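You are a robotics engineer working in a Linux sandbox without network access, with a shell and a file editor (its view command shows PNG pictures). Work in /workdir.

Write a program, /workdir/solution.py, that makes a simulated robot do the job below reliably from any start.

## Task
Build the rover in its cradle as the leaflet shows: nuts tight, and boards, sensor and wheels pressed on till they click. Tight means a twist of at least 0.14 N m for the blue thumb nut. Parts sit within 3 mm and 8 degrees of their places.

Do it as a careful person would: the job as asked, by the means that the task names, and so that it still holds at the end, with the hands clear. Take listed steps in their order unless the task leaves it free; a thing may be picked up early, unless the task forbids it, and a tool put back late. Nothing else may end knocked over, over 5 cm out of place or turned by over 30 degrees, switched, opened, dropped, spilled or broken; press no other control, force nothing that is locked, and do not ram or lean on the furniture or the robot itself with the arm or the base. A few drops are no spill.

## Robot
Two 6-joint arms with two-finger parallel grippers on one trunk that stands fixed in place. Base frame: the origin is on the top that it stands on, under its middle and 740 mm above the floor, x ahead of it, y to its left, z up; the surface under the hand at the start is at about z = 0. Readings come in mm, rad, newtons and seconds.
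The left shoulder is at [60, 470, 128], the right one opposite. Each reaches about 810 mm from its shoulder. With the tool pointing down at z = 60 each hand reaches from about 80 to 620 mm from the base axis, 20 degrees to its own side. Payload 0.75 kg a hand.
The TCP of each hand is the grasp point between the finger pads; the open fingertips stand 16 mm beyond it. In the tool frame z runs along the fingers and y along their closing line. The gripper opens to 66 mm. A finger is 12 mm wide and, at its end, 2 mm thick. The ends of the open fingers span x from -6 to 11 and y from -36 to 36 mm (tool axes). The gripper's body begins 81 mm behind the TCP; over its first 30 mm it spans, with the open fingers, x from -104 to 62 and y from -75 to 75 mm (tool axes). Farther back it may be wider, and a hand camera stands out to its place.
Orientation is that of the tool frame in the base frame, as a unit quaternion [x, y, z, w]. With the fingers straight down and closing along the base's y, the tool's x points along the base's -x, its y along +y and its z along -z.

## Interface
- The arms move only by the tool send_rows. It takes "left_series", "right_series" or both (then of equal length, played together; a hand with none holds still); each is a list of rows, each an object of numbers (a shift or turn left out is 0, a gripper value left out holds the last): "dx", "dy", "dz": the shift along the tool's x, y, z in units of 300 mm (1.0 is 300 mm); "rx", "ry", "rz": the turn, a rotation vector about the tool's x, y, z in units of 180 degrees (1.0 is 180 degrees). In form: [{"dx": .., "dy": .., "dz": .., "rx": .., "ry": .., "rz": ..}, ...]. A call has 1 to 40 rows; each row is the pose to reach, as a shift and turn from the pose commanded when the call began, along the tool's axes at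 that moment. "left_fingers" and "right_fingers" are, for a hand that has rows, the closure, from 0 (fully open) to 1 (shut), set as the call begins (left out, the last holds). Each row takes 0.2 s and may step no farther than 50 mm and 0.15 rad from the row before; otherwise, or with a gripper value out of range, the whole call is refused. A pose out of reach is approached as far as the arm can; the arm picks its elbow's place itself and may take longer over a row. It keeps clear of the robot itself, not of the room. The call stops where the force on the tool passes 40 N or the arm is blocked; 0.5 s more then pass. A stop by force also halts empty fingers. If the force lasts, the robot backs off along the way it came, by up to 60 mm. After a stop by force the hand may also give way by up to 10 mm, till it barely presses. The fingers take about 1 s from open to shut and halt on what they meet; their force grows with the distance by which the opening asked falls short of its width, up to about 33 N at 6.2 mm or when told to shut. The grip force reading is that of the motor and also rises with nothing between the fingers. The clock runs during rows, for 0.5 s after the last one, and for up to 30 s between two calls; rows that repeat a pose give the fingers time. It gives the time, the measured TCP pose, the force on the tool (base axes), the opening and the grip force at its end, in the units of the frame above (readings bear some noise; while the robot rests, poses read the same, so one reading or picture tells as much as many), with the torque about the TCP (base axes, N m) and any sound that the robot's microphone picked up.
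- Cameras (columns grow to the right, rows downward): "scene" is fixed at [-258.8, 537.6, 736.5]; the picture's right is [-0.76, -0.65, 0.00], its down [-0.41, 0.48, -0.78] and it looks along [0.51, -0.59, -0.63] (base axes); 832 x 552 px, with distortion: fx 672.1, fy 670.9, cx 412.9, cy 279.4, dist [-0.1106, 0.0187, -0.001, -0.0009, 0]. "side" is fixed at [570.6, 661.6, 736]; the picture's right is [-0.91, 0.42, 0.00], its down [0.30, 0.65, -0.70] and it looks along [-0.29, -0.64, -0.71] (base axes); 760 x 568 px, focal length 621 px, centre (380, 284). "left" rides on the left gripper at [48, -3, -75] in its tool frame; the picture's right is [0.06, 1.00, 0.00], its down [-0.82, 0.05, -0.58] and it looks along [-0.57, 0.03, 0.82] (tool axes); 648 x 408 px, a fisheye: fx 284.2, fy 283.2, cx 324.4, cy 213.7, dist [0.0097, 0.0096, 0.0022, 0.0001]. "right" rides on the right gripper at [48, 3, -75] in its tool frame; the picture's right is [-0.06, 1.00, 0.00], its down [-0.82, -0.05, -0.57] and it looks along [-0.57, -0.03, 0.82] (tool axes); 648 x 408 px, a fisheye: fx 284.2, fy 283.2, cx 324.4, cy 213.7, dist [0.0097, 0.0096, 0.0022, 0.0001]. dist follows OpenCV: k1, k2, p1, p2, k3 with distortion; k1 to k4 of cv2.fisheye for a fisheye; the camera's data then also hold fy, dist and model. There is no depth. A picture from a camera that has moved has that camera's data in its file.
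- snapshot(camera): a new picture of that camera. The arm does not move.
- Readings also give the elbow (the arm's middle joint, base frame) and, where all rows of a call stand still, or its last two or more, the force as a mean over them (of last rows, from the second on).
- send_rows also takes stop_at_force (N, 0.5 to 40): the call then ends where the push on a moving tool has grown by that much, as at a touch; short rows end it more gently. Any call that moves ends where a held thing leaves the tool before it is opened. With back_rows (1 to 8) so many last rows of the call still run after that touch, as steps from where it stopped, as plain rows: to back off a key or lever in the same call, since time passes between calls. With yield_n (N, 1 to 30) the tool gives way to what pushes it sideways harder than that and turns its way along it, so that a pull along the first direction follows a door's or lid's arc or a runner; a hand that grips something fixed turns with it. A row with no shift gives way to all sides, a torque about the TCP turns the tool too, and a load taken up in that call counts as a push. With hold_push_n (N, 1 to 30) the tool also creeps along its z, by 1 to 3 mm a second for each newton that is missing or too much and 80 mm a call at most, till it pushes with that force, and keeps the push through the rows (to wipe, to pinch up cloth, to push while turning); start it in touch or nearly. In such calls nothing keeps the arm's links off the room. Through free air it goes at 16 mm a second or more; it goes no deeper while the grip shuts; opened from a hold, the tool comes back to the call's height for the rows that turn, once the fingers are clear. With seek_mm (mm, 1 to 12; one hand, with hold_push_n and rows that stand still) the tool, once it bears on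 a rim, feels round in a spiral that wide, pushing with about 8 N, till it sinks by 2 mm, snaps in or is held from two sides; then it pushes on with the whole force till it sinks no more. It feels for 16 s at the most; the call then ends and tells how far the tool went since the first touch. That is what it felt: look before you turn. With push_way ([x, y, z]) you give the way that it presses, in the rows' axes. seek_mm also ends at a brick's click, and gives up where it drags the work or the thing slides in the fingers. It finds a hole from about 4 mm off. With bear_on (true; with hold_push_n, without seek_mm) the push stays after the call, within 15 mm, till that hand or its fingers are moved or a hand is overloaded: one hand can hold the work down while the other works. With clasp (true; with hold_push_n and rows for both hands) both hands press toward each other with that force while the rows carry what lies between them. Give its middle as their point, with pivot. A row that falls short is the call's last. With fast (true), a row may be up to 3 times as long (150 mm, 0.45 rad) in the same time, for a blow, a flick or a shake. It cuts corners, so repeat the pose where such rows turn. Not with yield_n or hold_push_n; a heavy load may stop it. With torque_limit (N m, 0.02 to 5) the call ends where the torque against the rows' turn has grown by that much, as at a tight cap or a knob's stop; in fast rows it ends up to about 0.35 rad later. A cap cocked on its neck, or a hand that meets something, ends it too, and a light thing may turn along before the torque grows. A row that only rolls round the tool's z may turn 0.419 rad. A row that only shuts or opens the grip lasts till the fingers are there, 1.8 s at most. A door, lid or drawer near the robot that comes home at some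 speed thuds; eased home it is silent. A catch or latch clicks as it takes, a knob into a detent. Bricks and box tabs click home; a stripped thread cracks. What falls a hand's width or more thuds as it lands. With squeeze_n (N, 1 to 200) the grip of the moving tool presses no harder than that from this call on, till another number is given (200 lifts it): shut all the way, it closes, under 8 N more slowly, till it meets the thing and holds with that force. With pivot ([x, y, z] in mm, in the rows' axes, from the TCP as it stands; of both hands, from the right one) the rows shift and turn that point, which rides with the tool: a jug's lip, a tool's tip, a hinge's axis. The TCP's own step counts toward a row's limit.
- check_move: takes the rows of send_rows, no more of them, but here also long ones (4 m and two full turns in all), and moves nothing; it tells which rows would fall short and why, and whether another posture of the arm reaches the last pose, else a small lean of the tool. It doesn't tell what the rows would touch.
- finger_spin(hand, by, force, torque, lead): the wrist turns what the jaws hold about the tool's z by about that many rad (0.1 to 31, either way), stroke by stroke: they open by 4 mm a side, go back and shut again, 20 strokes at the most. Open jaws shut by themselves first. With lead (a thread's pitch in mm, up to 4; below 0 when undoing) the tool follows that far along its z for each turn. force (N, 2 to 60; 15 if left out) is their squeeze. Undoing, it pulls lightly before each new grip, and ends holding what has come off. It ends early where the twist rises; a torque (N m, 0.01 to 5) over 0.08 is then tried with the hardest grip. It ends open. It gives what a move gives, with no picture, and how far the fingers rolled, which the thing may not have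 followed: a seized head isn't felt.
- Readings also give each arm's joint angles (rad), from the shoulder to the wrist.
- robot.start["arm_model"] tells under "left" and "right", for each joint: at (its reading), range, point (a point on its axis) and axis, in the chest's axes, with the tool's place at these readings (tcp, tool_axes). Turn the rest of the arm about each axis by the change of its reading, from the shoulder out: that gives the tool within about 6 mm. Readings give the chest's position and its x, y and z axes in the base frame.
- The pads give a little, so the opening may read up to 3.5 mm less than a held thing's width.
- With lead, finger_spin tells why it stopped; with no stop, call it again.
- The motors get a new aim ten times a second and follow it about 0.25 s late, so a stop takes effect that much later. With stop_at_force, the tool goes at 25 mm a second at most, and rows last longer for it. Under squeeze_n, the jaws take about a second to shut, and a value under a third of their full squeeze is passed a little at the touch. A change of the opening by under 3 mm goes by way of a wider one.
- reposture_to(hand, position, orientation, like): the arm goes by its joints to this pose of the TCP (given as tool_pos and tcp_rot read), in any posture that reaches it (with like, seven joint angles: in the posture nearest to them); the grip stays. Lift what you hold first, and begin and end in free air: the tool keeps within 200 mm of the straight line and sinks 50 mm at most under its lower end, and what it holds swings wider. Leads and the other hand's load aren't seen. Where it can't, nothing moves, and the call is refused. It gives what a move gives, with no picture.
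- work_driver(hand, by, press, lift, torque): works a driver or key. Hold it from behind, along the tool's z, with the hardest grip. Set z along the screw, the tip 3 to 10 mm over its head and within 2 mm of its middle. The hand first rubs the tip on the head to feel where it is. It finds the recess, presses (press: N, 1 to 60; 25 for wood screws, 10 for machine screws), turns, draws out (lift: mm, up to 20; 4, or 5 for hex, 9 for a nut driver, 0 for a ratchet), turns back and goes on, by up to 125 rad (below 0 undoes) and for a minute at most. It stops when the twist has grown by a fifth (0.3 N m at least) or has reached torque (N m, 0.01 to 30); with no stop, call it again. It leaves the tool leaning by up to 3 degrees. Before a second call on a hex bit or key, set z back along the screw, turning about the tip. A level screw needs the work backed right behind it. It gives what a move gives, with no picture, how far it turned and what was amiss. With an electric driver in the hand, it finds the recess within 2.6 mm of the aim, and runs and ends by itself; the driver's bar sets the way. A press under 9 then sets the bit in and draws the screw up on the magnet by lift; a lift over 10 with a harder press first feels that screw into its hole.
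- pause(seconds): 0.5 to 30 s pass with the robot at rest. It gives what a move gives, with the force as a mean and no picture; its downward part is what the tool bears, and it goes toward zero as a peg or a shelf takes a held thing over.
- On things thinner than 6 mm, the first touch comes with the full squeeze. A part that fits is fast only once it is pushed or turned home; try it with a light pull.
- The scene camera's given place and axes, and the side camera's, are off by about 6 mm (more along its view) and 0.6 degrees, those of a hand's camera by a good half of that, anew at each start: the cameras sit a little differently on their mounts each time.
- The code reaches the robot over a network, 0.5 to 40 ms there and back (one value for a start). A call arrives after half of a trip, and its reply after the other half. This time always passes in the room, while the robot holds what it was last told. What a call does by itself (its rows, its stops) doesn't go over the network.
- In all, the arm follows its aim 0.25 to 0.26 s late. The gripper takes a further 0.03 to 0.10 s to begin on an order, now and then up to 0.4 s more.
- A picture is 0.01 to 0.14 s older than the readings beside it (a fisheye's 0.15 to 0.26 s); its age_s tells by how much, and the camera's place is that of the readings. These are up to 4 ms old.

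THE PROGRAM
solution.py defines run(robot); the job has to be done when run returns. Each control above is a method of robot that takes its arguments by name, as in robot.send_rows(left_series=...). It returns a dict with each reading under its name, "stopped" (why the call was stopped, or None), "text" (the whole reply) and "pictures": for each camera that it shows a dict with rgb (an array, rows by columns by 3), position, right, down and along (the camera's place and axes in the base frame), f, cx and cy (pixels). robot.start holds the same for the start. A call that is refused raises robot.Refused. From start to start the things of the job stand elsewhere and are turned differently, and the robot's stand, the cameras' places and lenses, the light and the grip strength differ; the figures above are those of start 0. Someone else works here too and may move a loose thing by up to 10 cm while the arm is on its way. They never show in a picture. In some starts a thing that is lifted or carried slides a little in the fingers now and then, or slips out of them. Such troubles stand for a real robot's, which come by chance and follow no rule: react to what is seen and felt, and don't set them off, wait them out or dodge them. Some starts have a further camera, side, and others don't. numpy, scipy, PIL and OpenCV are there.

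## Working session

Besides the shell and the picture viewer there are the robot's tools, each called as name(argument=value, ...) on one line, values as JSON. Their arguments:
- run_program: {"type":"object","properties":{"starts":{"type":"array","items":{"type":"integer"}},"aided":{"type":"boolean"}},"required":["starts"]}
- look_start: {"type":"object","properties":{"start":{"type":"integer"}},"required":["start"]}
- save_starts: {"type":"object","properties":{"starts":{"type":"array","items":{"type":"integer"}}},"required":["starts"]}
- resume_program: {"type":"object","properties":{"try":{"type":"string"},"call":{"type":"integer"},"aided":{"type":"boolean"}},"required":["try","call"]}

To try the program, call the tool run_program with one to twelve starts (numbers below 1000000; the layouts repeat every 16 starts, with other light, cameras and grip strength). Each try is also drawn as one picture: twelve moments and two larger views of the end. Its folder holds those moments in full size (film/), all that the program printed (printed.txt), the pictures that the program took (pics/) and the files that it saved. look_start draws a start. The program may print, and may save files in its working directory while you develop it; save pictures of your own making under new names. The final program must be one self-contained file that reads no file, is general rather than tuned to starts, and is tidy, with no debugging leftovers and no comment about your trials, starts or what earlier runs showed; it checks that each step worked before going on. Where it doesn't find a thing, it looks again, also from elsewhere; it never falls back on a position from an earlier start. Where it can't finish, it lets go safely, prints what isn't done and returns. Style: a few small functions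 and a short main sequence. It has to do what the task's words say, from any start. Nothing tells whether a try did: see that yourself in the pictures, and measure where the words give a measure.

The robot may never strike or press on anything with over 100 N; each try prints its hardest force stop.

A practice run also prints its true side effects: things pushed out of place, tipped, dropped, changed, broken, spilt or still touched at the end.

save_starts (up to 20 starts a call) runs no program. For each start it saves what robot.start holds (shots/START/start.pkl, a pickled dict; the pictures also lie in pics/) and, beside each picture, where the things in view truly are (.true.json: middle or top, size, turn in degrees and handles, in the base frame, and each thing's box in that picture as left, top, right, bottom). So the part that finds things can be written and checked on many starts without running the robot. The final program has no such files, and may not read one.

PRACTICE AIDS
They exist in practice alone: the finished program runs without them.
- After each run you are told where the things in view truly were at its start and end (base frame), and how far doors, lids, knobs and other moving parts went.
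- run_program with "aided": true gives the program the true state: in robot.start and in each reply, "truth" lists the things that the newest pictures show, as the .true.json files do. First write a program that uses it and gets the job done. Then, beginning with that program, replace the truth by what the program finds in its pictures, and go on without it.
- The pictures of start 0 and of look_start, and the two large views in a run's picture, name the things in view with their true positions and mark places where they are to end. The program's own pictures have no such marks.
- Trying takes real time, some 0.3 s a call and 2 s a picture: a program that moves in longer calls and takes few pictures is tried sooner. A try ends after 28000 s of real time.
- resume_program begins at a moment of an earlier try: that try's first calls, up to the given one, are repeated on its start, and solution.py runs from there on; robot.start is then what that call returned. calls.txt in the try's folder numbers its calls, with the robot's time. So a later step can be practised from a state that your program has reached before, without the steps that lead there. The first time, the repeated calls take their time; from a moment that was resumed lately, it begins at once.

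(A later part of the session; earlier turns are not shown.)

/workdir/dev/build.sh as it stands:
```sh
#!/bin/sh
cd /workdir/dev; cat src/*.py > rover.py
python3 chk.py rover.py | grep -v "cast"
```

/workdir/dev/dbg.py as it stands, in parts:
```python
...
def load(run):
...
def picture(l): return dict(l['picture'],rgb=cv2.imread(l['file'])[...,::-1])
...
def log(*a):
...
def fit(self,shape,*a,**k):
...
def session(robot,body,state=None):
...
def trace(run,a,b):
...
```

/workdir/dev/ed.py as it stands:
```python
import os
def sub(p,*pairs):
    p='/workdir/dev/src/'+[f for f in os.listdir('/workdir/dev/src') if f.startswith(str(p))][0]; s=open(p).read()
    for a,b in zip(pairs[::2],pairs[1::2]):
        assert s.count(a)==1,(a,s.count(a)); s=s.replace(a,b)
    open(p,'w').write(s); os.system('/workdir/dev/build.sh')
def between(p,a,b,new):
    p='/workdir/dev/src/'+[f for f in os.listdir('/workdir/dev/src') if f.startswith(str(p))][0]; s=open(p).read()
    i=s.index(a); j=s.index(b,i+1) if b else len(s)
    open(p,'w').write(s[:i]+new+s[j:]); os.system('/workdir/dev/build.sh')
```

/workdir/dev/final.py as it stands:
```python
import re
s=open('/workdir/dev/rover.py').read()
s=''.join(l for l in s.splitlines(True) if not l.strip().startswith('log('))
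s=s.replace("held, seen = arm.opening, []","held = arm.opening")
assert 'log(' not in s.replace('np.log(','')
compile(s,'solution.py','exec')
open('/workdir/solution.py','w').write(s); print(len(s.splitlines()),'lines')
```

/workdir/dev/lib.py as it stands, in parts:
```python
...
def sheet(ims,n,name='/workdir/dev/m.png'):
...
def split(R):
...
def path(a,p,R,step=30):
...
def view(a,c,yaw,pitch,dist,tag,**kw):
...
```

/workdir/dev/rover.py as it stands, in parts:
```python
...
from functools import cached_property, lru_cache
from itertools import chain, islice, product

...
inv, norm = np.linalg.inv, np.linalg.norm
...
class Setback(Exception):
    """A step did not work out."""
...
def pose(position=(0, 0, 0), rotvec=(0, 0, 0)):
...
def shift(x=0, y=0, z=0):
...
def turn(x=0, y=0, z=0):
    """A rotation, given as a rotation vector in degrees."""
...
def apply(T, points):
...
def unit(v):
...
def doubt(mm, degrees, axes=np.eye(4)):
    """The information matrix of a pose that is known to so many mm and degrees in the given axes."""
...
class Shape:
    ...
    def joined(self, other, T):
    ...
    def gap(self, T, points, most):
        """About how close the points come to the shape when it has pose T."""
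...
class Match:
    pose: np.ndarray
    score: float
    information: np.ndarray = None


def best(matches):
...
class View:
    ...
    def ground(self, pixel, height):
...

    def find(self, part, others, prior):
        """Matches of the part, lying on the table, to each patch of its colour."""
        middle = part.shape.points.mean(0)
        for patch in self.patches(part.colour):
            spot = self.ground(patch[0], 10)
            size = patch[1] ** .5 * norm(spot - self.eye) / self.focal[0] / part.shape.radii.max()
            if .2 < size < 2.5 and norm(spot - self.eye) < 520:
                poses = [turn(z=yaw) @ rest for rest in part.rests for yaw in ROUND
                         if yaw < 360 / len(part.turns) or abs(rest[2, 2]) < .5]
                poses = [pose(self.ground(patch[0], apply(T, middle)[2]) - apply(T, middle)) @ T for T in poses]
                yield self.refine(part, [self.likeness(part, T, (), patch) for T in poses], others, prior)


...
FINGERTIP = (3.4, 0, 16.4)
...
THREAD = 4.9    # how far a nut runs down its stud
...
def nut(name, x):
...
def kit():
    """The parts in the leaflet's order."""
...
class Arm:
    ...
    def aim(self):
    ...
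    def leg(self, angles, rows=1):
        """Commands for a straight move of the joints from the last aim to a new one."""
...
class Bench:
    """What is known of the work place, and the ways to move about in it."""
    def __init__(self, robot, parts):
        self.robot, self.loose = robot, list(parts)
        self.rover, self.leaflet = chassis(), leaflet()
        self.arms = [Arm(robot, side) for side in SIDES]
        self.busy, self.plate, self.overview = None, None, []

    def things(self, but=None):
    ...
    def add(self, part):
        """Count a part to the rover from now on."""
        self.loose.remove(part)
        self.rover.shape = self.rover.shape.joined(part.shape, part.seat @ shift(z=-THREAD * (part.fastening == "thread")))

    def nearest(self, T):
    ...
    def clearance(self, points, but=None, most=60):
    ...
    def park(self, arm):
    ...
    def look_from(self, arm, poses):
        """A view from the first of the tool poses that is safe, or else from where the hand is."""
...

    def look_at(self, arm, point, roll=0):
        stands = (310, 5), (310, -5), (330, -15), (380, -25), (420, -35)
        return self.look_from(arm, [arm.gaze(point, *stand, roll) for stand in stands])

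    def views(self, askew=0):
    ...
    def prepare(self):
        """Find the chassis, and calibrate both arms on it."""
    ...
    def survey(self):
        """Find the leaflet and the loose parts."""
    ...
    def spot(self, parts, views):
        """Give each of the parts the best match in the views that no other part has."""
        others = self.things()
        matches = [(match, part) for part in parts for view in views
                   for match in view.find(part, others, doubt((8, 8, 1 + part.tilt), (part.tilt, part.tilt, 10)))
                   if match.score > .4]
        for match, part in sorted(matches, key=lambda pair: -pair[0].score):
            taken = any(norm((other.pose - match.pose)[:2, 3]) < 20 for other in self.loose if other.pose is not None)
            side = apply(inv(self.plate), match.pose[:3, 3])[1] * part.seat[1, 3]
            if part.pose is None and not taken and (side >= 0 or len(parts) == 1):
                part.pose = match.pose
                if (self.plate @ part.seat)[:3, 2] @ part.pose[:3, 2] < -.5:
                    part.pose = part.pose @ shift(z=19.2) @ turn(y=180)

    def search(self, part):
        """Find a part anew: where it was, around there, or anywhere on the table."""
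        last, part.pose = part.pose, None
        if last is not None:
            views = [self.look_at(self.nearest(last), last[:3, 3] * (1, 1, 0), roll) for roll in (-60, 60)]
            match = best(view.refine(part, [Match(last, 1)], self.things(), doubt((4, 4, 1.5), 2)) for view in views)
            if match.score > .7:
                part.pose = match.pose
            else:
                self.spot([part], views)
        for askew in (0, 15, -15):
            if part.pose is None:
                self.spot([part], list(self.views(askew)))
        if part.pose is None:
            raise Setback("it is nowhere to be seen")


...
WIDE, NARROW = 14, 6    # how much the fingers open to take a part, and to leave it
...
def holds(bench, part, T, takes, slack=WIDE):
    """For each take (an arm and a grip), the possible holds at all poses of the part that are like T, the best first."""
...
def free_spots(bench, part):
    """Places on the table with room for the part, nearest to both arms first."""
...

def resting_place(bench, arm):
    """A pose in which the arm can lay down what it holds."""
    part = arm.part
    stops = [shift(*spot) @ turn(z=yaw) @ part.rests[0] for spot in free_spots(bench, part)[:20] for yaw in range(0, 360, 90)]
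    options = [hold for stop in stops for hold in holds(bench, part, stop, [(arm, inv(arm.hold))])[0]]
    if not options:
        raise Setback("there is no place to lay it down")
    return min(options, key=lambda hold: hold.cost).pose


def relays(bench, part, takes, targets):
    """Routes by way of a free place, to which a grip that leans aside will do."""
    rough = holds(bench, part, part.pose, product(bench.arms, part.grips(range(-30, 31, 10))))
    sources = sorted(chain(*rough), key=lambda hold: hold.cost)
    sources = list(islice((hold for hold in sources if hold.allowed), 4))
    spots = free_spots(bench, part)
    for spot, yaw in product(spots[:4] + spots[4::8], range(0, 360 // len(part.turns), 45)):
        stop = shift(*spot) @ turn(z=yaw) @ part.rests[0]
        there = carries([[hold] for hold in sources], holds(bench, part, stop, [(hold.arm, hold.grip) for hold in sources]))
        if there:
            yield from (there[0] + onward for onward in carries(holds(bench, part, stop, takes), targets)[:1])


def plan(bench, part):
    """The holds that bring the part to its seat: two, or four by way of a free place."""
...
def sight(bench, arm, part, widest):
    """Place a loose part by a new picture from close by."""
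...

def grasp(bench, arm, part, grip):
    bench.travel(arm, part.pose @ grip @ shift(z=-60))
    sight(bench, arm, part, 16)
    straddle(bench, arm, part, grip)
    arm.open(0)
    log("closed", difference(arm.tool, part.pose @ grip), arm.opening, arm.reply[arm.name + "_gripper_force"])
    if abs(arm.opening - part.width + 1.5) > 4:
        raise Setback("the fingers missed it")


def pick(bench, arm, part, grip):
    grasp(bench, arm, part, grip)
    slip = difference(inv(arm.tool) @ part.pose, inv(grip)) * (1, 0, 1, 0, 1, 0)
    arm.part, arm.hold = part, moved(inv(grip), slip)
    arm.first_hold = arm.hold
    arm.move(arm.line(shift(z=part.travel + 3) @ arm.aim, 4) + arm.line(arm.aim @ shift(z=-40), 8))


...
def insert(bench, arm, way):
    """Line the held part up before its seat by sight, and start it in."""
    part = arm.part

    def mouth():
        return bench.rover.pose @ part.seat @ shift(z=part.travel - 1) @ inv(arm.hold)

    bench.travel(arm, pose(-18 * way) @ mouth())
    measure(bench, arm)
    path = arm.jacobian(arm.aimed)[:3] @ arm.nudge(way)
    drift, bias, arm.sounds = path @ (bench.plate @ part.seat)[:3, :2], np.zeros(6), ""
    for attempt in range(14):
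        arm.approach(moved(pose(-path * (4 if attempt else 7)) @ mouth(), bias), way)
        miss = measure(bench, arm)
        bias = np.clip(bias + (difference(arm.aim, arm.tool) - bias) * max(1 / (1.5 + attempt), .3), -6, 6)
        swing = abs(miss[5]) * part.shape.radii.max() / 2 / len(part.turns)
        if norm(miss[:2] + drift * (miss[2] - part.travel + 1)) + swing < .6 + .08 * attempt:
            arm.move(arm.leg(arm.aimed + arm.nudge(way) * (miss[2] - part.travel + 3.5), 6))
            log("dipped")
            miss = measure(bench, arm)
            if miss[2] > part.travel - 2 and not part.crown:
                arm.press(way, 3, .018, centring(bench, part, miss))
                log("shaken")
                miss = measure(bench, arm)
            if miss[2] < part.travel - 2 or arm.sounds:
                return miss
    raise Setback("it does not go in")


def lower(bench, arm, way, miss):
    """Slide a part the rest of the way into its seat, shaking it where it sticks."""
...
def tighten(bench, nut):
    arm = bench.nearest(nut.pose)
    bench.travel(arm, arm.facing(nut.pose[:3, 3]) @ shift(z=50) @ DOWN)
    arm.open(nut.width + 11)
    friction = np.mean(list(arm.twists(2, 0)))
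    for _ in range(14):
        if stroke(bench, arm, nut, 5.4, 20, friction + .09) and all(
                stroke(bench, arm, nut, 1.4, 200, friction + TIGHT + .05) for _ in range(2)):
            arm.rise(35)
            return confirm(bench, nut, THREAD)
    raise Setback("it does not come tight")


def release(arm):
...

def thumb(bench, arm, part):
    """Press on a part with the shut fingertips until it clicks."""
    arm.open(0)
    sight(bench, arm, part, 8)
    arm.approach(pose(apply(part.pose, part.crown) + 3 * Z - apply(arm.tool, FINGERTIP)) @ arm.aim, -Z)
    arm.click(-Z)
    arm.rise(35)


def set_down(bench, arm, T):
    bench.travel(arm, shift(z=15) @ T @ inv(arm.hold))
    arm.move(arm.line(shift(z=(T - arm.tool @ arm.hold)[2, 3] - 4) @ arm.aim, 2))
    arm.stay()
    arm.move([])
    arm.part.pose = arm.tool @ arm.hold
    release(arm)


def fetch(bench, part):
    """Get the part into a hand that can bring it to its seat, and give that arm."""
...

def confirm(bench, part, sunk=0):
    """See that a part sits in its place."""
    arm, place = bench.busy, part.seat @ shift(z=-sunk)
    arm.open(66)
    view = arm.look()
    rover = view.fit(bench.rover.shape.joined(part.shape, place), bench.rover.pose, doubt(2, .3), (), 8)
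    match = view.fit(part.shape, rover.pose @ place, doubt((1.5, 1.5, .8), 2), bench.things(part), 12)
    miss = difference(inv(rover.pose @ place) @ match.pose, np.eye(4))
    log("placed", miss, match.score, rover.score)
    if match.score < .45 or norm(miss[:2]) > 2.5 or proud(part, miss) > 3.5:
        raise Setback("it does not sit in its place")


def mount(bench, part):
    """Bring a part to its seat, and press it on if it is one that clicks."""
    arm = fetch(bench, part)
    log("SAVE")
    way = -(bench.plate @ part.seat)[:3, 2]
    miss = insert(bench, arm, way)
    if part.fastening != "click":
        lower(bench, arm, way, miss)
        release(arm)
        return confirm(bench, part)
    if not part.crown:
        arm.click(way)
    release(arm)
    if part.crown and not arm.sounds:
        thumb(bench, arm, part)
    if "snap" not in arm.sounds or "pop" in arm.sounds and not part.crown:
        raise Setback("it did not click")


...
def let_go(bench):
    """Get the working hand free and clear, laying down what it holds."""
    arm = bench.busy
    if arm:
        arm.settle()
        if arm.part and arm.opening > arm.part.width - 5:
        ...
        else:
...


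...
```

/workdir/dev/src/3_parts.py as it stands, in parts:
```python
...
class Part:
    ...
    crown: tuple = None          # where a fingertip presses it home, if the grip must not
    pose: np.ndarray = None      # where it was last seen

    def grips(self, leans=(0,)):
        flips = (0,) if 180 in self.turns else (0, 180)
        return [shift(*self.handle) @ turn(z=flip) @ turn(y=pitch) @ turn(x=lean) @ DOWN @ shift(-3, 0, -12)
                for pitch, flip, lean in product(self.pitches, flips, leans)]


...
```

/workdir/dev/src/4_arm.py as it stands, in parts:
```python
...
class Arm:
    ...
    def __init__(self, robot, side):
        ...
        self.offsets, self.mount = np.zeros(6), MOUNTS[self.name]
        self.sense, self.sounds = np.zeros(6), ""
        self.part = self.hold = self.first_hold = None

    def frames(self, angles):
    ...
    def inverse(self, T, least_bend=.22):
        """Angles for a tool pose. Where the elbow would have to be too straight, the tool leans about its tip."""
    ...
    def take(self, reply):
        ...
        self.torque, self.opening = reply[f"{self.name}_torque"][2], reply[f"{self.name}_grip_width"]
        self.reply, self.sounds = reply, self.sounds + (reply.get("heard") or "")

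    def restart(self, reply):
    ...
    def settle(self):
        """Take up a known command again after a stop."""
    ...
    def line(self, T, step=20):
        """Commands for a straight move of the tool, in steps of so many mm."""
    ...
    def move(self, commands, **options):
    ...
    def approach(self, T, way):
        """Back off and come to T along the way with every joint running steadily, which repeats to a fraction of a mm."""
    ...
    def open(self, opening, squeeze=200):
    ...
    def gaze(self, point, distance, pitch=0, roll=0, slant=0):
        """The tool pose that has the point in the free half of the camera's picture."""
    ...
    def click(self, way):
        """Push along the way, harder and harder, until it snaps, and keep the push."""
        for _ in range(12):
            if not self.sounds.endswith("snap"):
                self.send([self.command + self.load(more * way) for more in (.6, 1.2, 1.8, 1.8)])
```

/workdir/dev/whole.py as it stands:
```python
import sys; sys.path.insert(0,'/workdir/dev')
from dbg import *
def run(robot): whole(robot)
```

```bash
cd /workdir/runs; grep -v pick 053*/log.txt | cut -c1-200
```

```text
279/2 closed [2.1 0.7 -1.1 0.1 -0.3 0.1] 54.90 31.00
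  ! 280 send_rows {'stopped': 'stopped in row 12 (left hand): the held thing left the tool; the commanded pose is now the measured one'}
280/2 lost 3.50 the left arm was stopped 0.00 [485.5 334.9 76.9]
time_s: 536.0
left_tool_pos: [479.2, 339.5, 77.3]
left_tcp_rot: [0.788, 0.615, -0.002, -0.047]
left_force: [2.6, -1.5, 1.6]
left_torque: [0.01, 0.02, -0.01]
left_grip_width: 0.0
left_gripper_force: 20.5
left_joint angles: [0.323, 0.407, 0.0, 1.517, -0.051, 1.299, -1.477]
left_elbow: [224.0, 415.0, 3
298/7 closed [-0.4 1.6 -0.7 0.5 0.3 -0.0] 54.90 30.70
  ! 299 send_rows {'stopped': 'stopped in row 13 (left hand): the held thing left the tool; the commanded pose is now the measured one'}
299/7 lost 3.50 the left arm was stopped 0.00 [482.7 332.1 80.2]
time_s: 569.8
left_tool_pos: [476.2, 336.7, 80.7]
left_tcp_rot: [0.776, 0.628, -0.01, -0.058]
left_force: [3.8, -1.0, 1.9]
left_torque: [0.03, 0.04, -0.02]
left_grip_width: 0.0
left_gripper_force: 21.1
left_joint angles: [0.33, 0.415, 0.0, 1.492, -0.047, 1.342, -1.438]
left_elbow: [226.0, 413.0, 378
318/13 closed [0.1 0.9 -1.2 0.2 0.1 0.2] 54.90 31.00
320/14 held 3.50 0.90 [-0.2 0.4 0.2 0.1 -0.0 0.1] 54.90
322/15 held 3.50 0.90 [-0.2 0.3 0.2 0.1 -0.0 0.1] 54.90
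324/16 held 3.50 0.89 [-0.2 0.3 0.2 0.2 0.0 0.1] 54.90
338/18 closed [1.0 0.5 0.9 -0.1 -0.1 0.3] 54.90 31.00
340/19 held 3.50 0.90 [-0.1 0.4 -0.5 -0.2 -0.1 0.1] 54.90
342/20 held 3.50 0.90 [-0.1 0.4 -0.5 -0.2 -0.1 0.1] 54.90
344/21 held 3.50 0.90 [-0.1 0.4 -0.5 -0.2 -0.1 0.1] 54.90
358/23 closed [-0.7 0.4 0.2 0.1 0.0 -0.3] 54.90 30.80
360/24 held 0.50 0.89 [0.4 0.3 0.3 0.2 -0.2 0.0] 54.90
362/25 held 0.50 0.89 [0.4 0.3 0.3 0.2 -0.2 0.0] 54.90
364/26 held 0.50 0.89 [0.5 0.3 0.3 0.1 -0.2 0.0] 54.90
384/29 closed [0.9 0.3 2.5 0.0 -0.0 0.0] 55.10 31.10
386/30 held 0.50 0.89 [0.3 0.3 0.1 -0.0 -0.0 -0.0] 54.90
388/31 held 0.50 0.90 [0.3 0.3 0.1 -0.0 -0.0 0.0] 54.90
390/32 held 0.50 0.88 [0.3 0.4 0.1 -0.1 -0.0 -0.0] 54.90
410/34 closed [1.3 -0.6 2.4 -0.0 -0.0 -0.2] 55.10 30.70
412/35 held 0.50 0.88 [0.2 0.3 0.2 0.0 -0.0 0.2] 54.90
414/36 held 0.50 0.89 [0.2 0.3 0.2 0.0 -0.0 0.2] 54.90
416/37 held 0.50 0.87 [0.2 0.3 0.2 -0.0 -0.0 0.1] 54.90
434/39 closed [-0.4 -0.4 2.8 0.2 0.4 -0.0] 54.90 30.90
436/40 held 0.50 0.88 [0.5 0.4 -0.1 -0.0 0.1 -0.1] 54.90
438/41 held 0.50 0.89 [0.5 0.3 -0.1 0.0 0.0 -0.1] 54.90
440/42 held 0.50 0.88 [0.5 0.4 -0.1 -0.0 0.1 -0.1] 54.90
real 403 cpu 9
```

```bash
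cat > /workdir/solution.py <<'EOF'
import sys; sys.path.insert(0,'/workdir/dev')
from dbg import *
def body(b):
    b.prepare(); b.survey(); log('SAVE')
    mode=int(os.getcwd().split('start')[-1])%2
    for p in b.loose:
        try:
            if p.pose is None: b.search(p)
            s=plan(b,p)[0]; arm=s.arm; p.pose=s.pose
            pick(b,arm,p,s.grip)
            if mode:
                arm.move(arm.line(shift(z=140-arm.aim[2,3])@arm.aim))
                spot=min(free_spots(b,p),key=lambda s:abs(norm(s-arm.aim[:2,3])-70)); d=unit(np.r_[spot-arm.aim[:2,3],0])
                arm.move(arm.leg(arm.inverse(pose(120*d)@arm.aim)),**{arm.name+'_fingers':0.})
            else: arm.open(66)
            arm.part=None; old=p.pose; b.look_at(arm,old[:3,3])
            key={'battery':'pack','controller':'board','motor':'gear'}.get(p.name.split()[-1],p.name.split()[-1])
            t=min((t for t in b.robot.truth if key in t['name']),key=lambda t:norm(t['centre']-old[:3,3]))
            log('DROP',p.name,old[:3,3],np.array(t['centre']),t['tilt']); p.pose=pose(t['centre'][:2]+[0])@pose(-old[:3,3]*(1,1,0))@old
        except Setback as e: log('lost',p.name,str(e)); let_go(b)
    log('SAVE')
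def run(robot): session(robot,body)
EOF
```

```text
(no output)
```

run_program(starts=[2,3,4,7], aided=true)

```text
start 2: the program ran to its end; ended at 526 s after 260 calls; force stops 0; side effects: none; picture: runs/054_start2/film.png
truly, at the start (base frame, mm): gear motor middle [227.0, 213.0, 11.0], turned 166.0 degrees; spacer sleeve middle [190.0, -80.0, 11.0], turned 69.0 degrees; gear motor middle [97.0, -38.0, 11.0], turned 24.0 degrees; spacer sleeve middle [57.0, 114.0, 11.0], turned 89.0 degrees; battery pack middle [232.0, 344.0, 9.0], turned 87.0 degrees; rover deck middle [427.0, 375.0, 15.0], turned -12.0 degrees; rover wheel middle [340.0, 235.0, 27.0], turned 0.0 degrees; blue thumb nut middle [124.0, -257.0, 7.0], turned 73.0 degrees; rover wheel middle [340.0, -155.0, 27.0], turned 0.0 degrees; blue thumb nut middle [416.0, -154.0, 7.0], turned 26.0 degrees; rover controller board middle [180.0, -169.0, 5.0], turned 160.0 degrees; motor shield middle [373.0, -301.0, 10.0], turned 95.0 degrees; distance sensor middle [400.0, -63.0, 14.0], turned -59.0 degrees; rover chassis middle [288.0, 40.0, 45.0], turned -90.0 degrees; rover leaflet middle [606.0, 46.0, 133.0], turned -89.0 degrees
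truly, at the end (base frame, mm): gear motor middle [227.0, 215.0, 11.0], turned 158.0 degrees; spacer sleeve middle [190.0, -79.0, 11.0], turned 72.0 degrees; gear motor middle [106.0, -34.0, 11.0], turned 25.0 degrees; spacer sleeve middle [-23.0, 145.0, 6.0], turned 68.0 degrees; battery pack middle [231.0, 343.0, 9.0], turned 87.0 degrees; rover deck middle [429.0, 376.0, 15.0], turned -10.0 degrees; rover wheel middle [469.0, 224.0, 28.0], turned -176.0 degrees; blue thumb nut middle [122.0, -266.0, 7.0], turned 72.0 degrees; rover wheel middle [472.0, -157.0, 28.0], turned 4.0 degrees; blue thumb nut middle [384.0, -229.0, 11.0], turned -22.0 degrees; rover controller board middle [180.0, -170.0, 5.0], turned 160.0 degrees; motor shield middle [378.0, -308.0, 10.0], turned 96.0 degrees; distance sensor middle [443.0, -90.0, 14.0], turned -55.0 degrees; rover chassis middle [288.0, 40.0, 45.0], turned -90.0 degrees; rover leaflet middle [606.0, 46.0, 133.0], turned -89.0 degrees

start 3: the program ran to its end; ended at 530 s after 258 calls; force stops 0; side effects: none; picture: runs/054_start3/film.png
truly, at the start (base frame, mm): gear motor middle [236.0, 207.0, 11.0], turned -150.0 degrees; spacer sleeve middle [113.0, -226.0, 11.0], turned -28.0 degrees; gear motor middle [86.0, -98.0, 11.0], turned 31.0 degrees; spacer sleeve middle [302.0, -129.0, 11.0], turned -116.0 degrees; battery pack middle [397.0, 116.0, 9.0], turned -107.0 degrees; rover deck middle [400.0, 319.0, 19.0], turned -81.0 degrees; rover wheel middle [340.0, 185.0, 27.0], turned 0.0 degrees; blue thumb nut middle [26.0, -352.0, 7.0], turned 151.0 degrees; rover wheel middle [340.0, -205.0, 27.0], turned 0.0 degrees; blue thumb nut middle [184.0, -248.0, 7.0], turned -61.0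 degrees; rover controller board middle [180.0, -145.0, 5.0], turned -158.0 degrees; motor shield middle [280.0, -371.0, 10.0], turned -132.0 degrees; distance sensor middle [379.0, -301.0, 14.0], turned 35.0 degrees; rover chassis middle [289.0, -10.0, 45.0], turned -90.0 degrees; rover leaflet middle [602.0, 6.0, 133.0], turned -91.0 degrees
truly, at the end (base frame, mm): gear motor middle [308.0, 252.0, 11.0], turned -177.0 degrees; spacer sleeve middle [112.0, -228.0, 11.0], turned -24.0 degrees; gear motor middle [85.0, -98.0, 11.0], turned 68.0 degrees; spacer sleeve middle [301.0, -131.0, 11.0], turned -117.0 degrees; battery pack middle [400.0, 125.0, 9.0], turned -108.0 degrees; rover deck middle [399.0, 319.0, 19.0], turned -81.0 degrees; rover wheel middle [342.0, 150.0, 15.0], turned -68.0 degrees; blue thumb nut middle [23.0, -340.0, 7.0], turned 151.0 degrees; rover wheel middle [118.0, -73.0, 28.0], turned -176.0 degrees; blue thumb nut middle [204.0, -330.0, 7.0], turned 84.0 degrees; rover controller board middle [177.0, -146.0, 5.0], turned -161.0 degrees; motor shield middle [279.0, -371.0, 10.0], turned -132.0 degrees; distance sensor middle [302.0, -233.0, 14.0], turned -26.0 degrees; rover chassis middle [289.0, -10.0, 45.0], turned -90.0 degrees; rover leaflet middle [602.0, 6.0, 133.0], turned -91.0 degrees

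start 4: the program ran to its end; ended at 519 s after 254 calls; force stops 0; side effects: none; picture: runs/054_start4/film.png
truly, at the start (base frame, mm): gear motor middle [170.0, 30.0, 11.0], turned -163.0 degrees; spacer sleeve middle [191.0, -75.0, 11.0], turned 169.0 degrees; gear motor middle [232.0, -190.0, 11.0], turned 28.0 degrees; spacer sleeve middle [326.0, 154.0, 11.0], turned 31.0 degrees; battery pack middle [453.0, 70.0, 9.0], turned 26.0 degrees; rover deck middle [466.0, 271.0, 17.0], turned -136.0 degrees; rover wheel middle [390.0, 135.0, 27.0], turned 0.0 degrees; blue thumb nut middle [106.0, -15.0, 7.0], turned -172.0 degrees; rover wheel middle [390.0, -255.0, 27.0], turned 0.0 degrees; blue thumb nut middle [171.0, -24.0, 7.0], turned -83.0 degrees; rover controller board middle [68.0, -92.0, 5.0], turned 79.0 degrees; motor shield middle [324.0, -431.0, 10.0], turned -11.0 degrees; distance sensor middle [401.0, -185.0, 14.0], turned -144.0 degrees; rover chassis middle [339.0, -60.0, 45.0], turned -90.0 degrees; rover leaflet middle [615.0, -139.0, 133.0], turned -91.0 degrees
truly, at the end (base frame, mm): gear motor middle [210.0, 43.0, 33.0], turned 20.0 degrees; spacer sleeve middle [191.0, -75.0, 11.0], turned 149.0 degrees; gear motor middle [238.0, -210.0, 11.0], turned 25.0 degrees; spacer sleeve middle [340.0, 236.0, 6.0], turned -20.0 degrees; battery pack middle [448.0, 74.0, 9.0], turned 25.0 degrees; rover deck middle [454.0, 279.0, 16.0], turned -135.0 degrees; rover wheel middle [402.0, 98.0, 21.0], turned -50.0 degrees; blue thumb nut middle [112.0, -17.0, 7.0], turned -162.0 degrees; rover wheel middle [496.0, -259.0, 28.0], turned -2.0 degrees; blue thumb nut middle [56.0, 38.0, 7.0], turned -163.0 degrees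; rover controller board middle [75.0, -95.0, 5.0], turned 78.0 degrees; motor shield middle [345.0, -436.0, 10.0], turned -4.0 degrees; distance sensor middle [404.0, -186.0, 14.0], turned -142.0 degrees; rover chassis middle [339.0, -60.0, 45.0], turned -90.0 degrees; rover leaflet middle [615.0, -139.0, 133.0], turned -91.0 degrees

start 7: the program ran to its end; ended at 317 s after 151 calls; force stops 0; side effects: rv deck is still touched; picture: runs/054_start7/film.png
truly, at the start (base frame, mm): gear motor middle [155.0, 204.0, 11.0], turned 145.0 degrees; spacer sleeve middle [448.0, -151.0, 11.0], turned -23.0 degrees; gear motor middle [171.0, -225.0, 11.0], turned 26.0 degrees; spacer sleeve middle [267.0, 116.0, 11.0], turned -162.0 degrees; battery pack middle [184.0, -132.0, 9.0], turned 158.0 degrees; rover deck middle [330.0, 371.0, 13.0], turned -36.0 degrees; rover wheel middle [340.0, 185.0, 27.0], turned 0.0 degrees; blue thumb nut middle [165.0, 64.0, 7.0], turned -28.0 degrees; rover wheel middle [340.0, -205.0, 27.0], turned 0.0 degrees; blue thumb nut middle [273.0, -147.0, 7.0], turned -144.0 degrees; rover controller board middle [-11.0, -283.0, 5.0], turned 25.0 degrees; motor shield middle [348.0, -345.0, 10.0], turned -42.0 degrees; distance sensor middle [436.0, 29.0, 14.0], turned 148.0 degrees; rover chassis middle [289.0, -10.0, 45.0], turned -90.0 degrees; rover leaflet middle [585.0, -53.0, 133.0], turned -93.0 degrees
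truly, at the end (base frame, mm): gear motor middle [155.0, 205.0, 11.0], turned 146.0 degrees; spacer sleeve middle [448.0, -151.0, 11.0], turned -23.0 degrees; gear motor middle [173.0, -224.0, 11.0], turned 36.0 degrees; spacer sleeve middle [237.0, 78.0, 6.0], turned 13.0 degrees; battery pack middle [182.0, -134.0, 9.0], turned 152.0 degrees; rover deck middle [333.0, 375.0, 129.0], turned -35.0 degrees; rover wheel middle [340.0, 185.0, 27.0], turned 0.0 degrees; blue thumb nut middle [165.0, 64.0, 7.0], turned -28.0 degrees; rover wheel middle [340.0, -205.0, 27.0], turned 0.0 degrees; blue thumb nut middle [273.0, -147.0, 7.0], turned -144.0 degrees; rover controller board middle [-11.0, -283.0, 5.0], turned 25.0 degrees; motor shield middle [348.0, -345.0, 10.0], turned -42.0 degrees; distance sensor middle [436.0, 29.0, 14.0], turned 148.0 degrees; rover chassis middle [289.0, -10.0, 45.0], turned -90.0 degrees
```

```bash
cd /workdir/runs; for d in 054*; do echo $d; grep -E "DROP|lost|SAVE|Error" $d/log.txt | cut -c1-200; done
```

```text
054_start2
80/36 SAVE t=163
93/39 DROP right motor [92.5 -30.9 -0.8] [106.0 -34.0 11.0] 90
108/43 DROP left motor [220.9 208.5 -0.1] [227.0 215.0 11.0] 90
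121/46 DROP battery [225.8 346.1 -0.6] [231.0 343.0 9.0] 0
135/49 DROP front sleeve [188.3 -78.3 -0.4] [190.0 -79.0 11.0] 0
149/52 DROP rear sleeve [53.8 115.2 -1.2] [-23.0 145.0 6.0] 90
164/56 DROP deck [419.1 378.1 9.9] [429.0 376.0 15.0] 8
178/59 DROP front nut [414.5 -150.4 1.1] [384.0 -229.0 11.0] 90
195/64 DROP rear nut [122.5 -255.8 -0.9] [122.0 -266.0 7.0] 0
202/66 lost sensor it is not where it was
218/69 DROP controller [179.0 -166.5 0.2] [180.0 -170.0 5.0] 0
231/72 DROP shield [372.5 -297.9 1.9] [378.0 -308.0 10.0] 0
246/76 DROP right wheel [337.7 -142.3 28.3] [472.0 -157.0 28.0] 90
260/79 DROP left wheel [334.4 228.5 27.7] [469.0 224.0 28.0] 90
260/79 SAVE t=526
054_start3
66/30 SAVE t=135
83/33 DROP right motor [86.3 -92.9 0.7] [86.0 -98.0 11.0] 90
98/36 DROP left motor [244.0 200.0 1.4] [308.0 252.0 11.0] 90
112/39 DROP battery [400.8 113.7 0.4] [399.0 125.0 9.0] 0
129/43 DROP front sleeve [305.0 -130.1 -1.3] [301.0 -131.0 11.0] 0
143/46 DROP rear sleeve [115.5 -227.5 -0.7] [112.0 -228.0 11.0] 0
154/48 lost deck the left arm was stopped
172/51 DROP front nut [187.3 -250.0 -0.0] [204.0 -330.0 7.0] 180
187/55 DROP rear nut [28.5 -353.0 0.6] [23.0 -340.0 7.0] 0
201/58 DROP sensor [382.2 -302.2 -1.2] [302.0 -233.0 14.0] 0
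215/61 DROP controller [182.8 -145.5 -0.0] [178.0 -146.0 5.0] 0
229/64 DROP shield [283.7 -372.5 0.1] [279.0 -371.0 10.0] 0
243/67 DROP right wheel [343.2 -196.8 27.1] [118.0 -73.0 28.0] 126
258/70 DROP left wheel [344.5 173.5 28.2] [342.0 150.0 15.0] 10
258/70 SAVE t=530
054_start4
67/30 SAVE t=136
83/34 DROP right motor [227.9 -181.7 -0.2] [238.0 -210.0 11.0] 90
96/37 DROP left motor [169.0 24.6 -0.1] [210.0 43.0 33.0] 90
112/41 DROP battery [448.2 74.5 -3.4] [448.0 74.0 9.0] 0
128/45 DROP front sleeve [188.2 -72.7 -0.7] [191.0 -75.0 11.0] 0
142/48 DROP rear sleeve [320.8 156.7 -1.3] [340.0 236.0 6.0] 90
155/51 DROP deck [459.0 276.6 6.6] [454.0 279.0 16.0] 13
171/55 DROP front nut [167.5 -23.1 0.7] [106.0 -15.0 7.0] 0
184/58 DROP rear nut [102.2 -13.5 -0.1] [112.0 -17.0 7.0] 0
197/61 DROP sensor [399.4 -181.5 -2.3] [404.0 -186.0 14.0] 0
210/64 DROP controller [65.8 -91.0 0.6] [75.0 -95.0 5.0] 0
223/67 DROP shield [325.3 -428.8 -0.4] [345.0 -436.0 10.0] 0
238/71 DROP right wheel [389.8 -242.2 27.0] [496.0 -259.0 28.0] 90
254/75 DROP left wheel [385.1 130.0 25.1] [402.0 98.0 21.0] 26
254/75 SAVE t=519
054_start7
66/30 SAVE t=133
81/33 DROP right motor [174.0 -217.8 0.5] [173.0 -224.0 11.0] 90
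96/36 DROP left motor [158.7 198.7 0.6] [155.0 205.0 11.0] 90
115/41 DROP battery [188.9 -131.5 -0.4] [182.0 -134.0 9.0] 0
122/43 lost front sleeve it is not where it was
140/46 DROP rear sleeve [274.3 115.9 -0.8] [237.0 78.0 6.0] 90
ValueError: min() iterable argument is empty
```

```bash
cd /workdir/runs; grep -B6 -A3 "lost" 054_start3/log.txt | cut -c1-200; cd ../dev; python3 -c "
from dbg import *
trace('054_start3',150,156)
from lib import sheet
ims=[cv2.imread(sorted(glob.glob(f'/workdir/runs/054_start{s}/film/*'))[-1])[...,::-1] for s in (2,3,4)]
print(sorted(glob.glob('/workdir/runs/054_start2/film/*'))[-3:],ims[0].shape)
ims=[]
for r,i in (('2',52),('2',59),('3',51),('3',70),('4',37),('4',75)): ims.append(picture(load('054_start'+r)[i])['rgb'])
sheet(ims,3)
"
```

```text
138/45 closed [1.7 0.9 0.7 0.7 -0.5 -0.1] 11.50 33.20
  ! 141 send_rows {'heard': 'thud'}
143/46 DROP rear sleeve [115.5 -227.5 -0.7] [112.0 -228.0 11.0] 0
151/48 pick [-1.1 -0.1 -0.7 0.2 0.1 0.1] [-0.6 -0.2 -0.4 0.1 0.0 0.0]
153/48 closed [1.2 -0.1 -0.1 -0.2 -0.2 -0.1] 54.80 32.80
  ! 154 send_rows {'stopped': 'stopped in row 9 (left hand): the held thing left the tool; the commanded pose is now the measured one'}
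154/48 lost deck the left arm was stopped
165/50 pick [0.1 -0.2 1.9 0.1 0.1 -1.2] [0.2 0.3 0.8 0.1 -0.0 0.0]
167/50 closed [0.6 0.4 0.5 0.0 -0.1 1.3] 20.40 34.10
  ! 170 send_rows {'heard': 'thud'}
150 l [412.8 318.6 44.8] [ 3  0 -3 -2  1  4] 65.9 [0.8, 0.1, 1.1] move<approach<straddle
152 l [412.3 318.9 29.2] [ 3 -2 -1 -1  1  4] 65.9 [-2.7, 1.3, 1.3] move<straddle<grasp
153 l [413.0 318.5 29.0] [ 3 -2 -1 -2 -4  4] 54.8 [-0.4, 1.2, 2.2] open<grasp<pick
154 l [413.5 318.2 58.8] [  3  43  37  -2 -84   4] 0.0 [-0.1, 0.2, 2.7] move<pick<body
155 l [412.3 318.8 58.9] [0 0 0 0 7 0] 0.0 [-3.4, 0.6, -1.8] settle<let_go<body
156 l [413.0 318.5 58.9] [0 0 0 0 3 0] 5.9 [-1.1, -0.2, -1.4] open<release<let_go
['/workdir/runs/054_start2/film/09_360s.png', '/workdir/runs/054_start2/film/10_425s.png', '/workdir/runs/054_start2/film/11_526s.png'] (400, 640, 3)
```

View /workdir/dev/m.png

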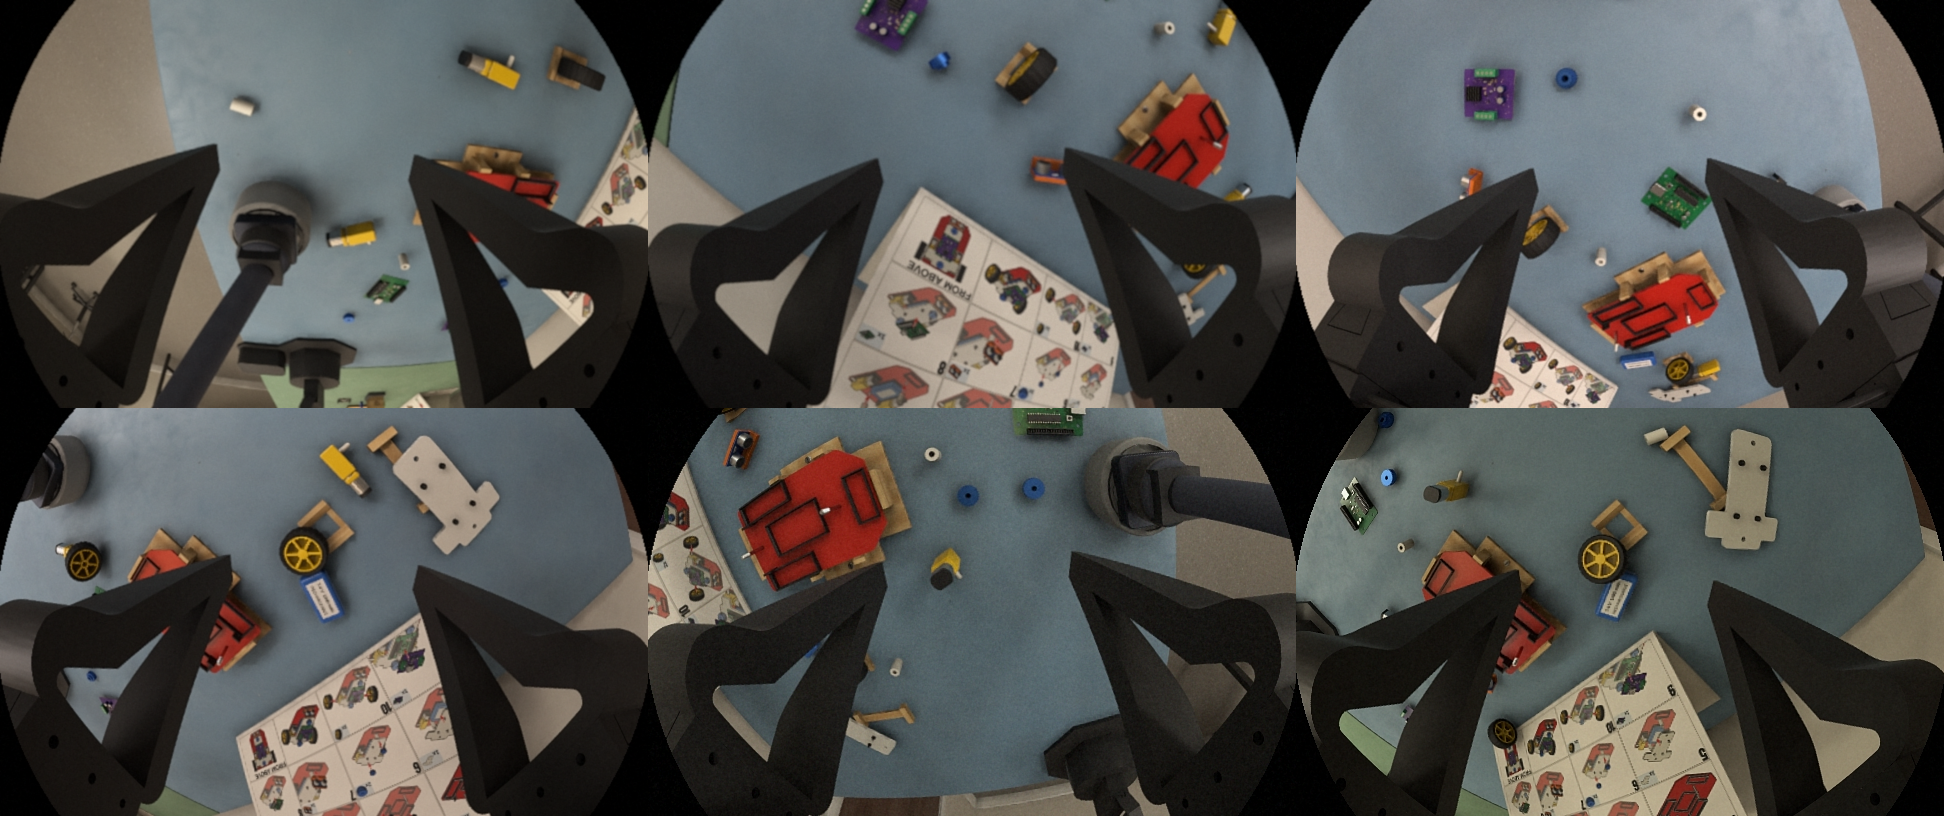

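```bash
cd /workdir/dev && python3 - <<'EOF'
from ed import *
sub(2,'    information: np.ndarray = None\n','    information: np.ndarray = 0\n',
'''    def find(self, part, others, prior):
        """Matches of the part, lying on the table, to each patch of its colour."""''','''    def find(self, part, others, prior, height=0):
        """Matches of the part, lying on something of that height, to each patch of its colour."""''',
'spot = self.ground(patch[0], 10)','spot = self.ground(patch[0], height + 10)',
'poses = [turn(z=yaw) @ rest for rest','poses = [shift(z=height) @ turn(z=yaw) @ rest for rest')
sub(3,'''    pose: np.ndarray = None      # where it was last seen
''','''    pose: np.ndarray = None      # where it was last seen

    @property
    def home(self):
        return self.seat @ shift(z=-THREAD * (self.fastening == "thread"))
''')
sub(4,'''        self.sense, self.sounds = np.zeros(6), ""
        self.part = self.hold = self.first_hold = None
''','''        self.sense, self.snapped, self.clicks = np.zeros(6), False, 0
        self.part = self.hold = self.first_hold = self.source = None
''','''        self.reply, self.sounds = reply, self.sounds + (reply.get("heard") or "")
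''','''        self.reply, heard = reply, reply.get("heard") or ""
        self.snapped |= "snap" in heard
        self.clicks += heard.count("snap") - heard.count("pop")
''','if not self.sounds.endswith("snap"):','if not self.snapped:')
sub(5,'self.robot, self.loose = robot, list(parts)','self.robot, self.loose, self.fitted = robot, list(parts), []',
'''        self.rover.shape = self.rover.shape.joined(part.shape, part.seat @ shift(z=-THREAD * (part.fastening == "thread")))
''','''        self.fitted.append(part)
        self.rover.shape = self.rover.shape.joined(part.shape, part.home)
''','''    def look_at(self, arm, point, roll=0):
        stands = (310, 5), (310, -5), (330, -15), (380, -25), (420, -35)
        return self.look_from(arm, [arm.gaze(point, *stand, roll) for stand in stands])
''','''    def look_at(self, arm, point, roll, distance=310):
        stands = (0, 5), (0, -5), (20, -15), (70, -25), (110, -35)
        return self.look_from(arm, [arm.gaze(point, distance + more, pitch, roll) for more, pitch in stands])
''','''            taken = any(norm((other.pose - match.pose)[:2, 3]) < 20 for other in self.loose if other.pose is not None)
''','''            middle = apply(match.pose, part.shape.middles[:1])
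            taken = any(shape.gap(T, middle, 5) < 5 for shape, T in self.things()[1:])
''')
between(5,'    def search(self, part):',None,'''    def compare(self, part, guess, views):
        """The pose near the guess on which two views agree."""
        others, prior = self.things(), doubt(6, 7)
        first = views[0].fit(part.shape, guess, prior, others, 16)
        second = views[1].fit(part.shape, first.pose, inv(inv(first.information + prior) + inv(doubt(1.5, .7))), others)
        return Match(second.pose, min(first.score, second.score))

    def look_around(self, part, last):
        """Seek a part from close by: where it was, or beneath there on the rover or the table."""
        below = [shift(z=-drop) @ last for drop in range(0, max(int(last[2, 3]), 0) + 1, 6)]
        below = [last, *takewhile(lambda T: self.clearance(apply(T, part.shape.points)) > -4, below)]
        views = [self.look_at(self.nearest(last), below[-1][:3, 3], roll, 220) for roll in (-60, 60)]
        raised = [match.pose for view, height in product(views, (35, 65)) if below[-1][2, 3] > 30
                  for match in view.find(part, self.things(), doubt(8, 8), height) if match.score > .3]
        match = best(self.compare(part, guess, views) for guess in below[-5:] + raised)
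        if match.score > .55:
            part.pose = match.pose
        else:
            self.spot([part], views)
        log("around", match.score, last[:3, 3], match.pose[:3, 3], part.pose is not None and part.pose[:3, 3])

    def search(self, part):
        """Find a part anew, around where it was or anywhere on the table."""
        last, part.pose = part.pose, None
        if last is not None:
            self.look_around(part, last)
        for askew in (0, 15, -15):
            if part.pose is None:
                self.spot([part], list(self.views(askew)))
        if part.pose is None:
            self.look_around(part, self.rover.pose @ part.seat @ shift(z=part.travel))
        if part.pose is None:
            raise Setback("it is nowhere to be seen")


''')
sub(1,'from itertools import chain, islice, product','from itertools import chain, islice, product, takewhile')
between(6,'def resting_place','def relays','')
sub(7,'''def grasp(bench, arm, part, grip):
''','''def grasp(bench, arm, part, grip, width):
''','abs(arm.opening - part.width + 1.5)','abs(arm.opening - width + 1.5)',
'''    grasp(bench, arm, part, grip)
''','''    grasp(bench, arm, part, grip, part.width)
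''','    arm.first_hold = arm.hold\n','    arm.first_hold, arm.source = arm.hold, part.pose\n',
'drift, bias, arm.sounds = path @ (bench.plate @ part.seat)[:3, :2], np.zeros(6), ""','drift, bias, arm.snapped = path @ (bench.plate @ part.seat)[:3, :2], np.zeros(6), False',
'or arm.sounds:','or arm.snapped:','confirm(bench, nut, THREAD)','confirm(bench, nut, nut.home)',
'def confirm(bench, part, sunk=0):','def confirm(bench, part, place):','    arm, place = bench.busy, part.seat @ shift(z=-sunk)\n','    arm = bench.busy\n')
between(7,'def mount(bench, part):',None,'''def place(bench, part):
    """Bring a part to its seat, and press it on if it is one that clicks."""
    arm = fetch(bench, part)
    log("SAVE")
    way = -(bench.plate @ part.seat)[:3, 2]
    miss = insert(bench, arm, way)
    if part.fastening != "click":
        lower(bench, arm, way, miss)
        release(arm)
        return confirm(bench, part, part.seat)
    if part.crown and not arm.snapped:
        release(arm)
        touch(bench, arm, part)
    arm.click(way)
    if not arm.snapped:
        raise Setback("it did not click")
    release(arm)


def mount(bench, part):
    """Put a part on the rover and fasten it. A nut may be on its stud already."""
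    threaded = part.fastening == "thread"
    if not threaded or norm((part.pose - bench.rover.pose @ part.seat)[:3, 3] * (1, 1, .5)) > 6:
        place(bench, part)
    if threaded:
        tighten(bench, part)
    bench.add(part)


def secure(bench):
    """If a part was heard to pop off, press on those that click, the last first, until it is heard to click again."""
    parts = [part for part in bench.fitted if part.fastening == "click"]
    for part in reversed(parts):
        if sum(arm.clicks for arm in bench.arms) < len(parts) and not part.crown:
            seat = bench.plate @ part.seat
            hold = min(chain(*holds(bench, part, seat, product(bench.arms, part.grips()), NARROW)), key=lambda hold: hold.cost)
            hold.arm.open(part.width + WIDE)
            grasp(bench, hold.arm, bench.rover, inv(bench.plate) @ hold.pose @ hold.grip, part.width)
            hold.arm.snapped = False
            hold.arm.click(-seat[:3, 2])
            release(hold.arm)
    if sum(arm.clicks for arm in bench.arms) < len(parts):
        raise Setback("something has popped off")


def let_go(bench):
    """Get the working hand free and clear, laying what it holds back where it came from."""
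    arm = bench.busy
    if arm:
        arm.settle()
        if arm.part:
            arm.part.pose = arm.tool @ arm.hold
        if arm.part and arm.opening > arm.part.width - 5:
            arm.move(arm.line(pose((arm.part.travel + 8) * (bench.plate @ arm.part.seat)[:3, 2]) @ arm.aim, 3))
            set_down(bench, arm, arm.source)
        else:
            release(arm)


def persist(bench, part):
    """Mount a part, looking for it anew after each setback."""
    for attempt in range(7):
        try:
            if attempt:
                let_go(bench)
            if part in bench.loose:
                if attempt or part.pose is None:
                    bench.search(part)
                mount(bench, part)
            return secure(bench)
        except (Setback, bench.robot.Refused) as setback:
            print(f"The {part.name}: {setback}.")
            log("SETBACK")
    raise Setback(f"the {part.name} could not be mounted")


def run(robot):
    bench = Bench(robot, kit())
    log("BENCH", bench)
    try:
        bench.prepare()
        bench.survey()
        log("SAVE")
        for part in list(bench.loose):
            persist(bench, part)
            log("SAVE", "done")
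        print("The rover is built.")
    except (Setback, robot.Refused) as setback:
        print(f"Gave up: {setback}. Not done: {', '.join(part.name for part in bench.loose)}.")
    with suppress(Setback, robot.Refused):
        let_go(bench)
        bench.park(bench.busy or bench.arms[0])
''')
between(7,'def thumb(','def set_down','''def touch(bench, arm, part):
    """Set the shut fingertips just over a part's crown."""
    arm.open(0)
    sight(bench, arm, part, 8)
    arm.approach(pose(apply(part.pose, part.crown) + 3 * Z - apply(arm.tool, FINGERTIP)) @ arm.aim, -Z)


''')
EOF
python3 - <<'EOF'
import sys; sys.path.insert(0,'/workdir/dev')
from dbg import *
b=pickle.load(open('/workdir/runs/050_start29/state1079.pkl','rb'))
for p in kit()[8:]:
    H=list(chain(*holds(b,p,b.plate@p.seat,product(b.arms,p.grips()),NARROW))); print(p.name,sorted(round(h.cost) for h in H)[:4])
EOF
```

```text
UNDEFINED look_around takewhile
UNDEFINED let_go resting_place
UNDEFINED let_go resting_place
ARGS 1245 ('grasp', False)
ARGS 1230 ('confirm', False)
UNDEFINED place touch
UNUSED thumb
sensor [21, 21, 21, 21]
controller [24, 24, 25, 26]
shield [22, 23, 23, 24]
right wheel [17, 20, 20, 20]
left wheel [17, 18, 18, 19]
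```

```bash
cd /workdir && dev/build.sh; cp dev/whole.py solution.py
```

```text
(no output)
```

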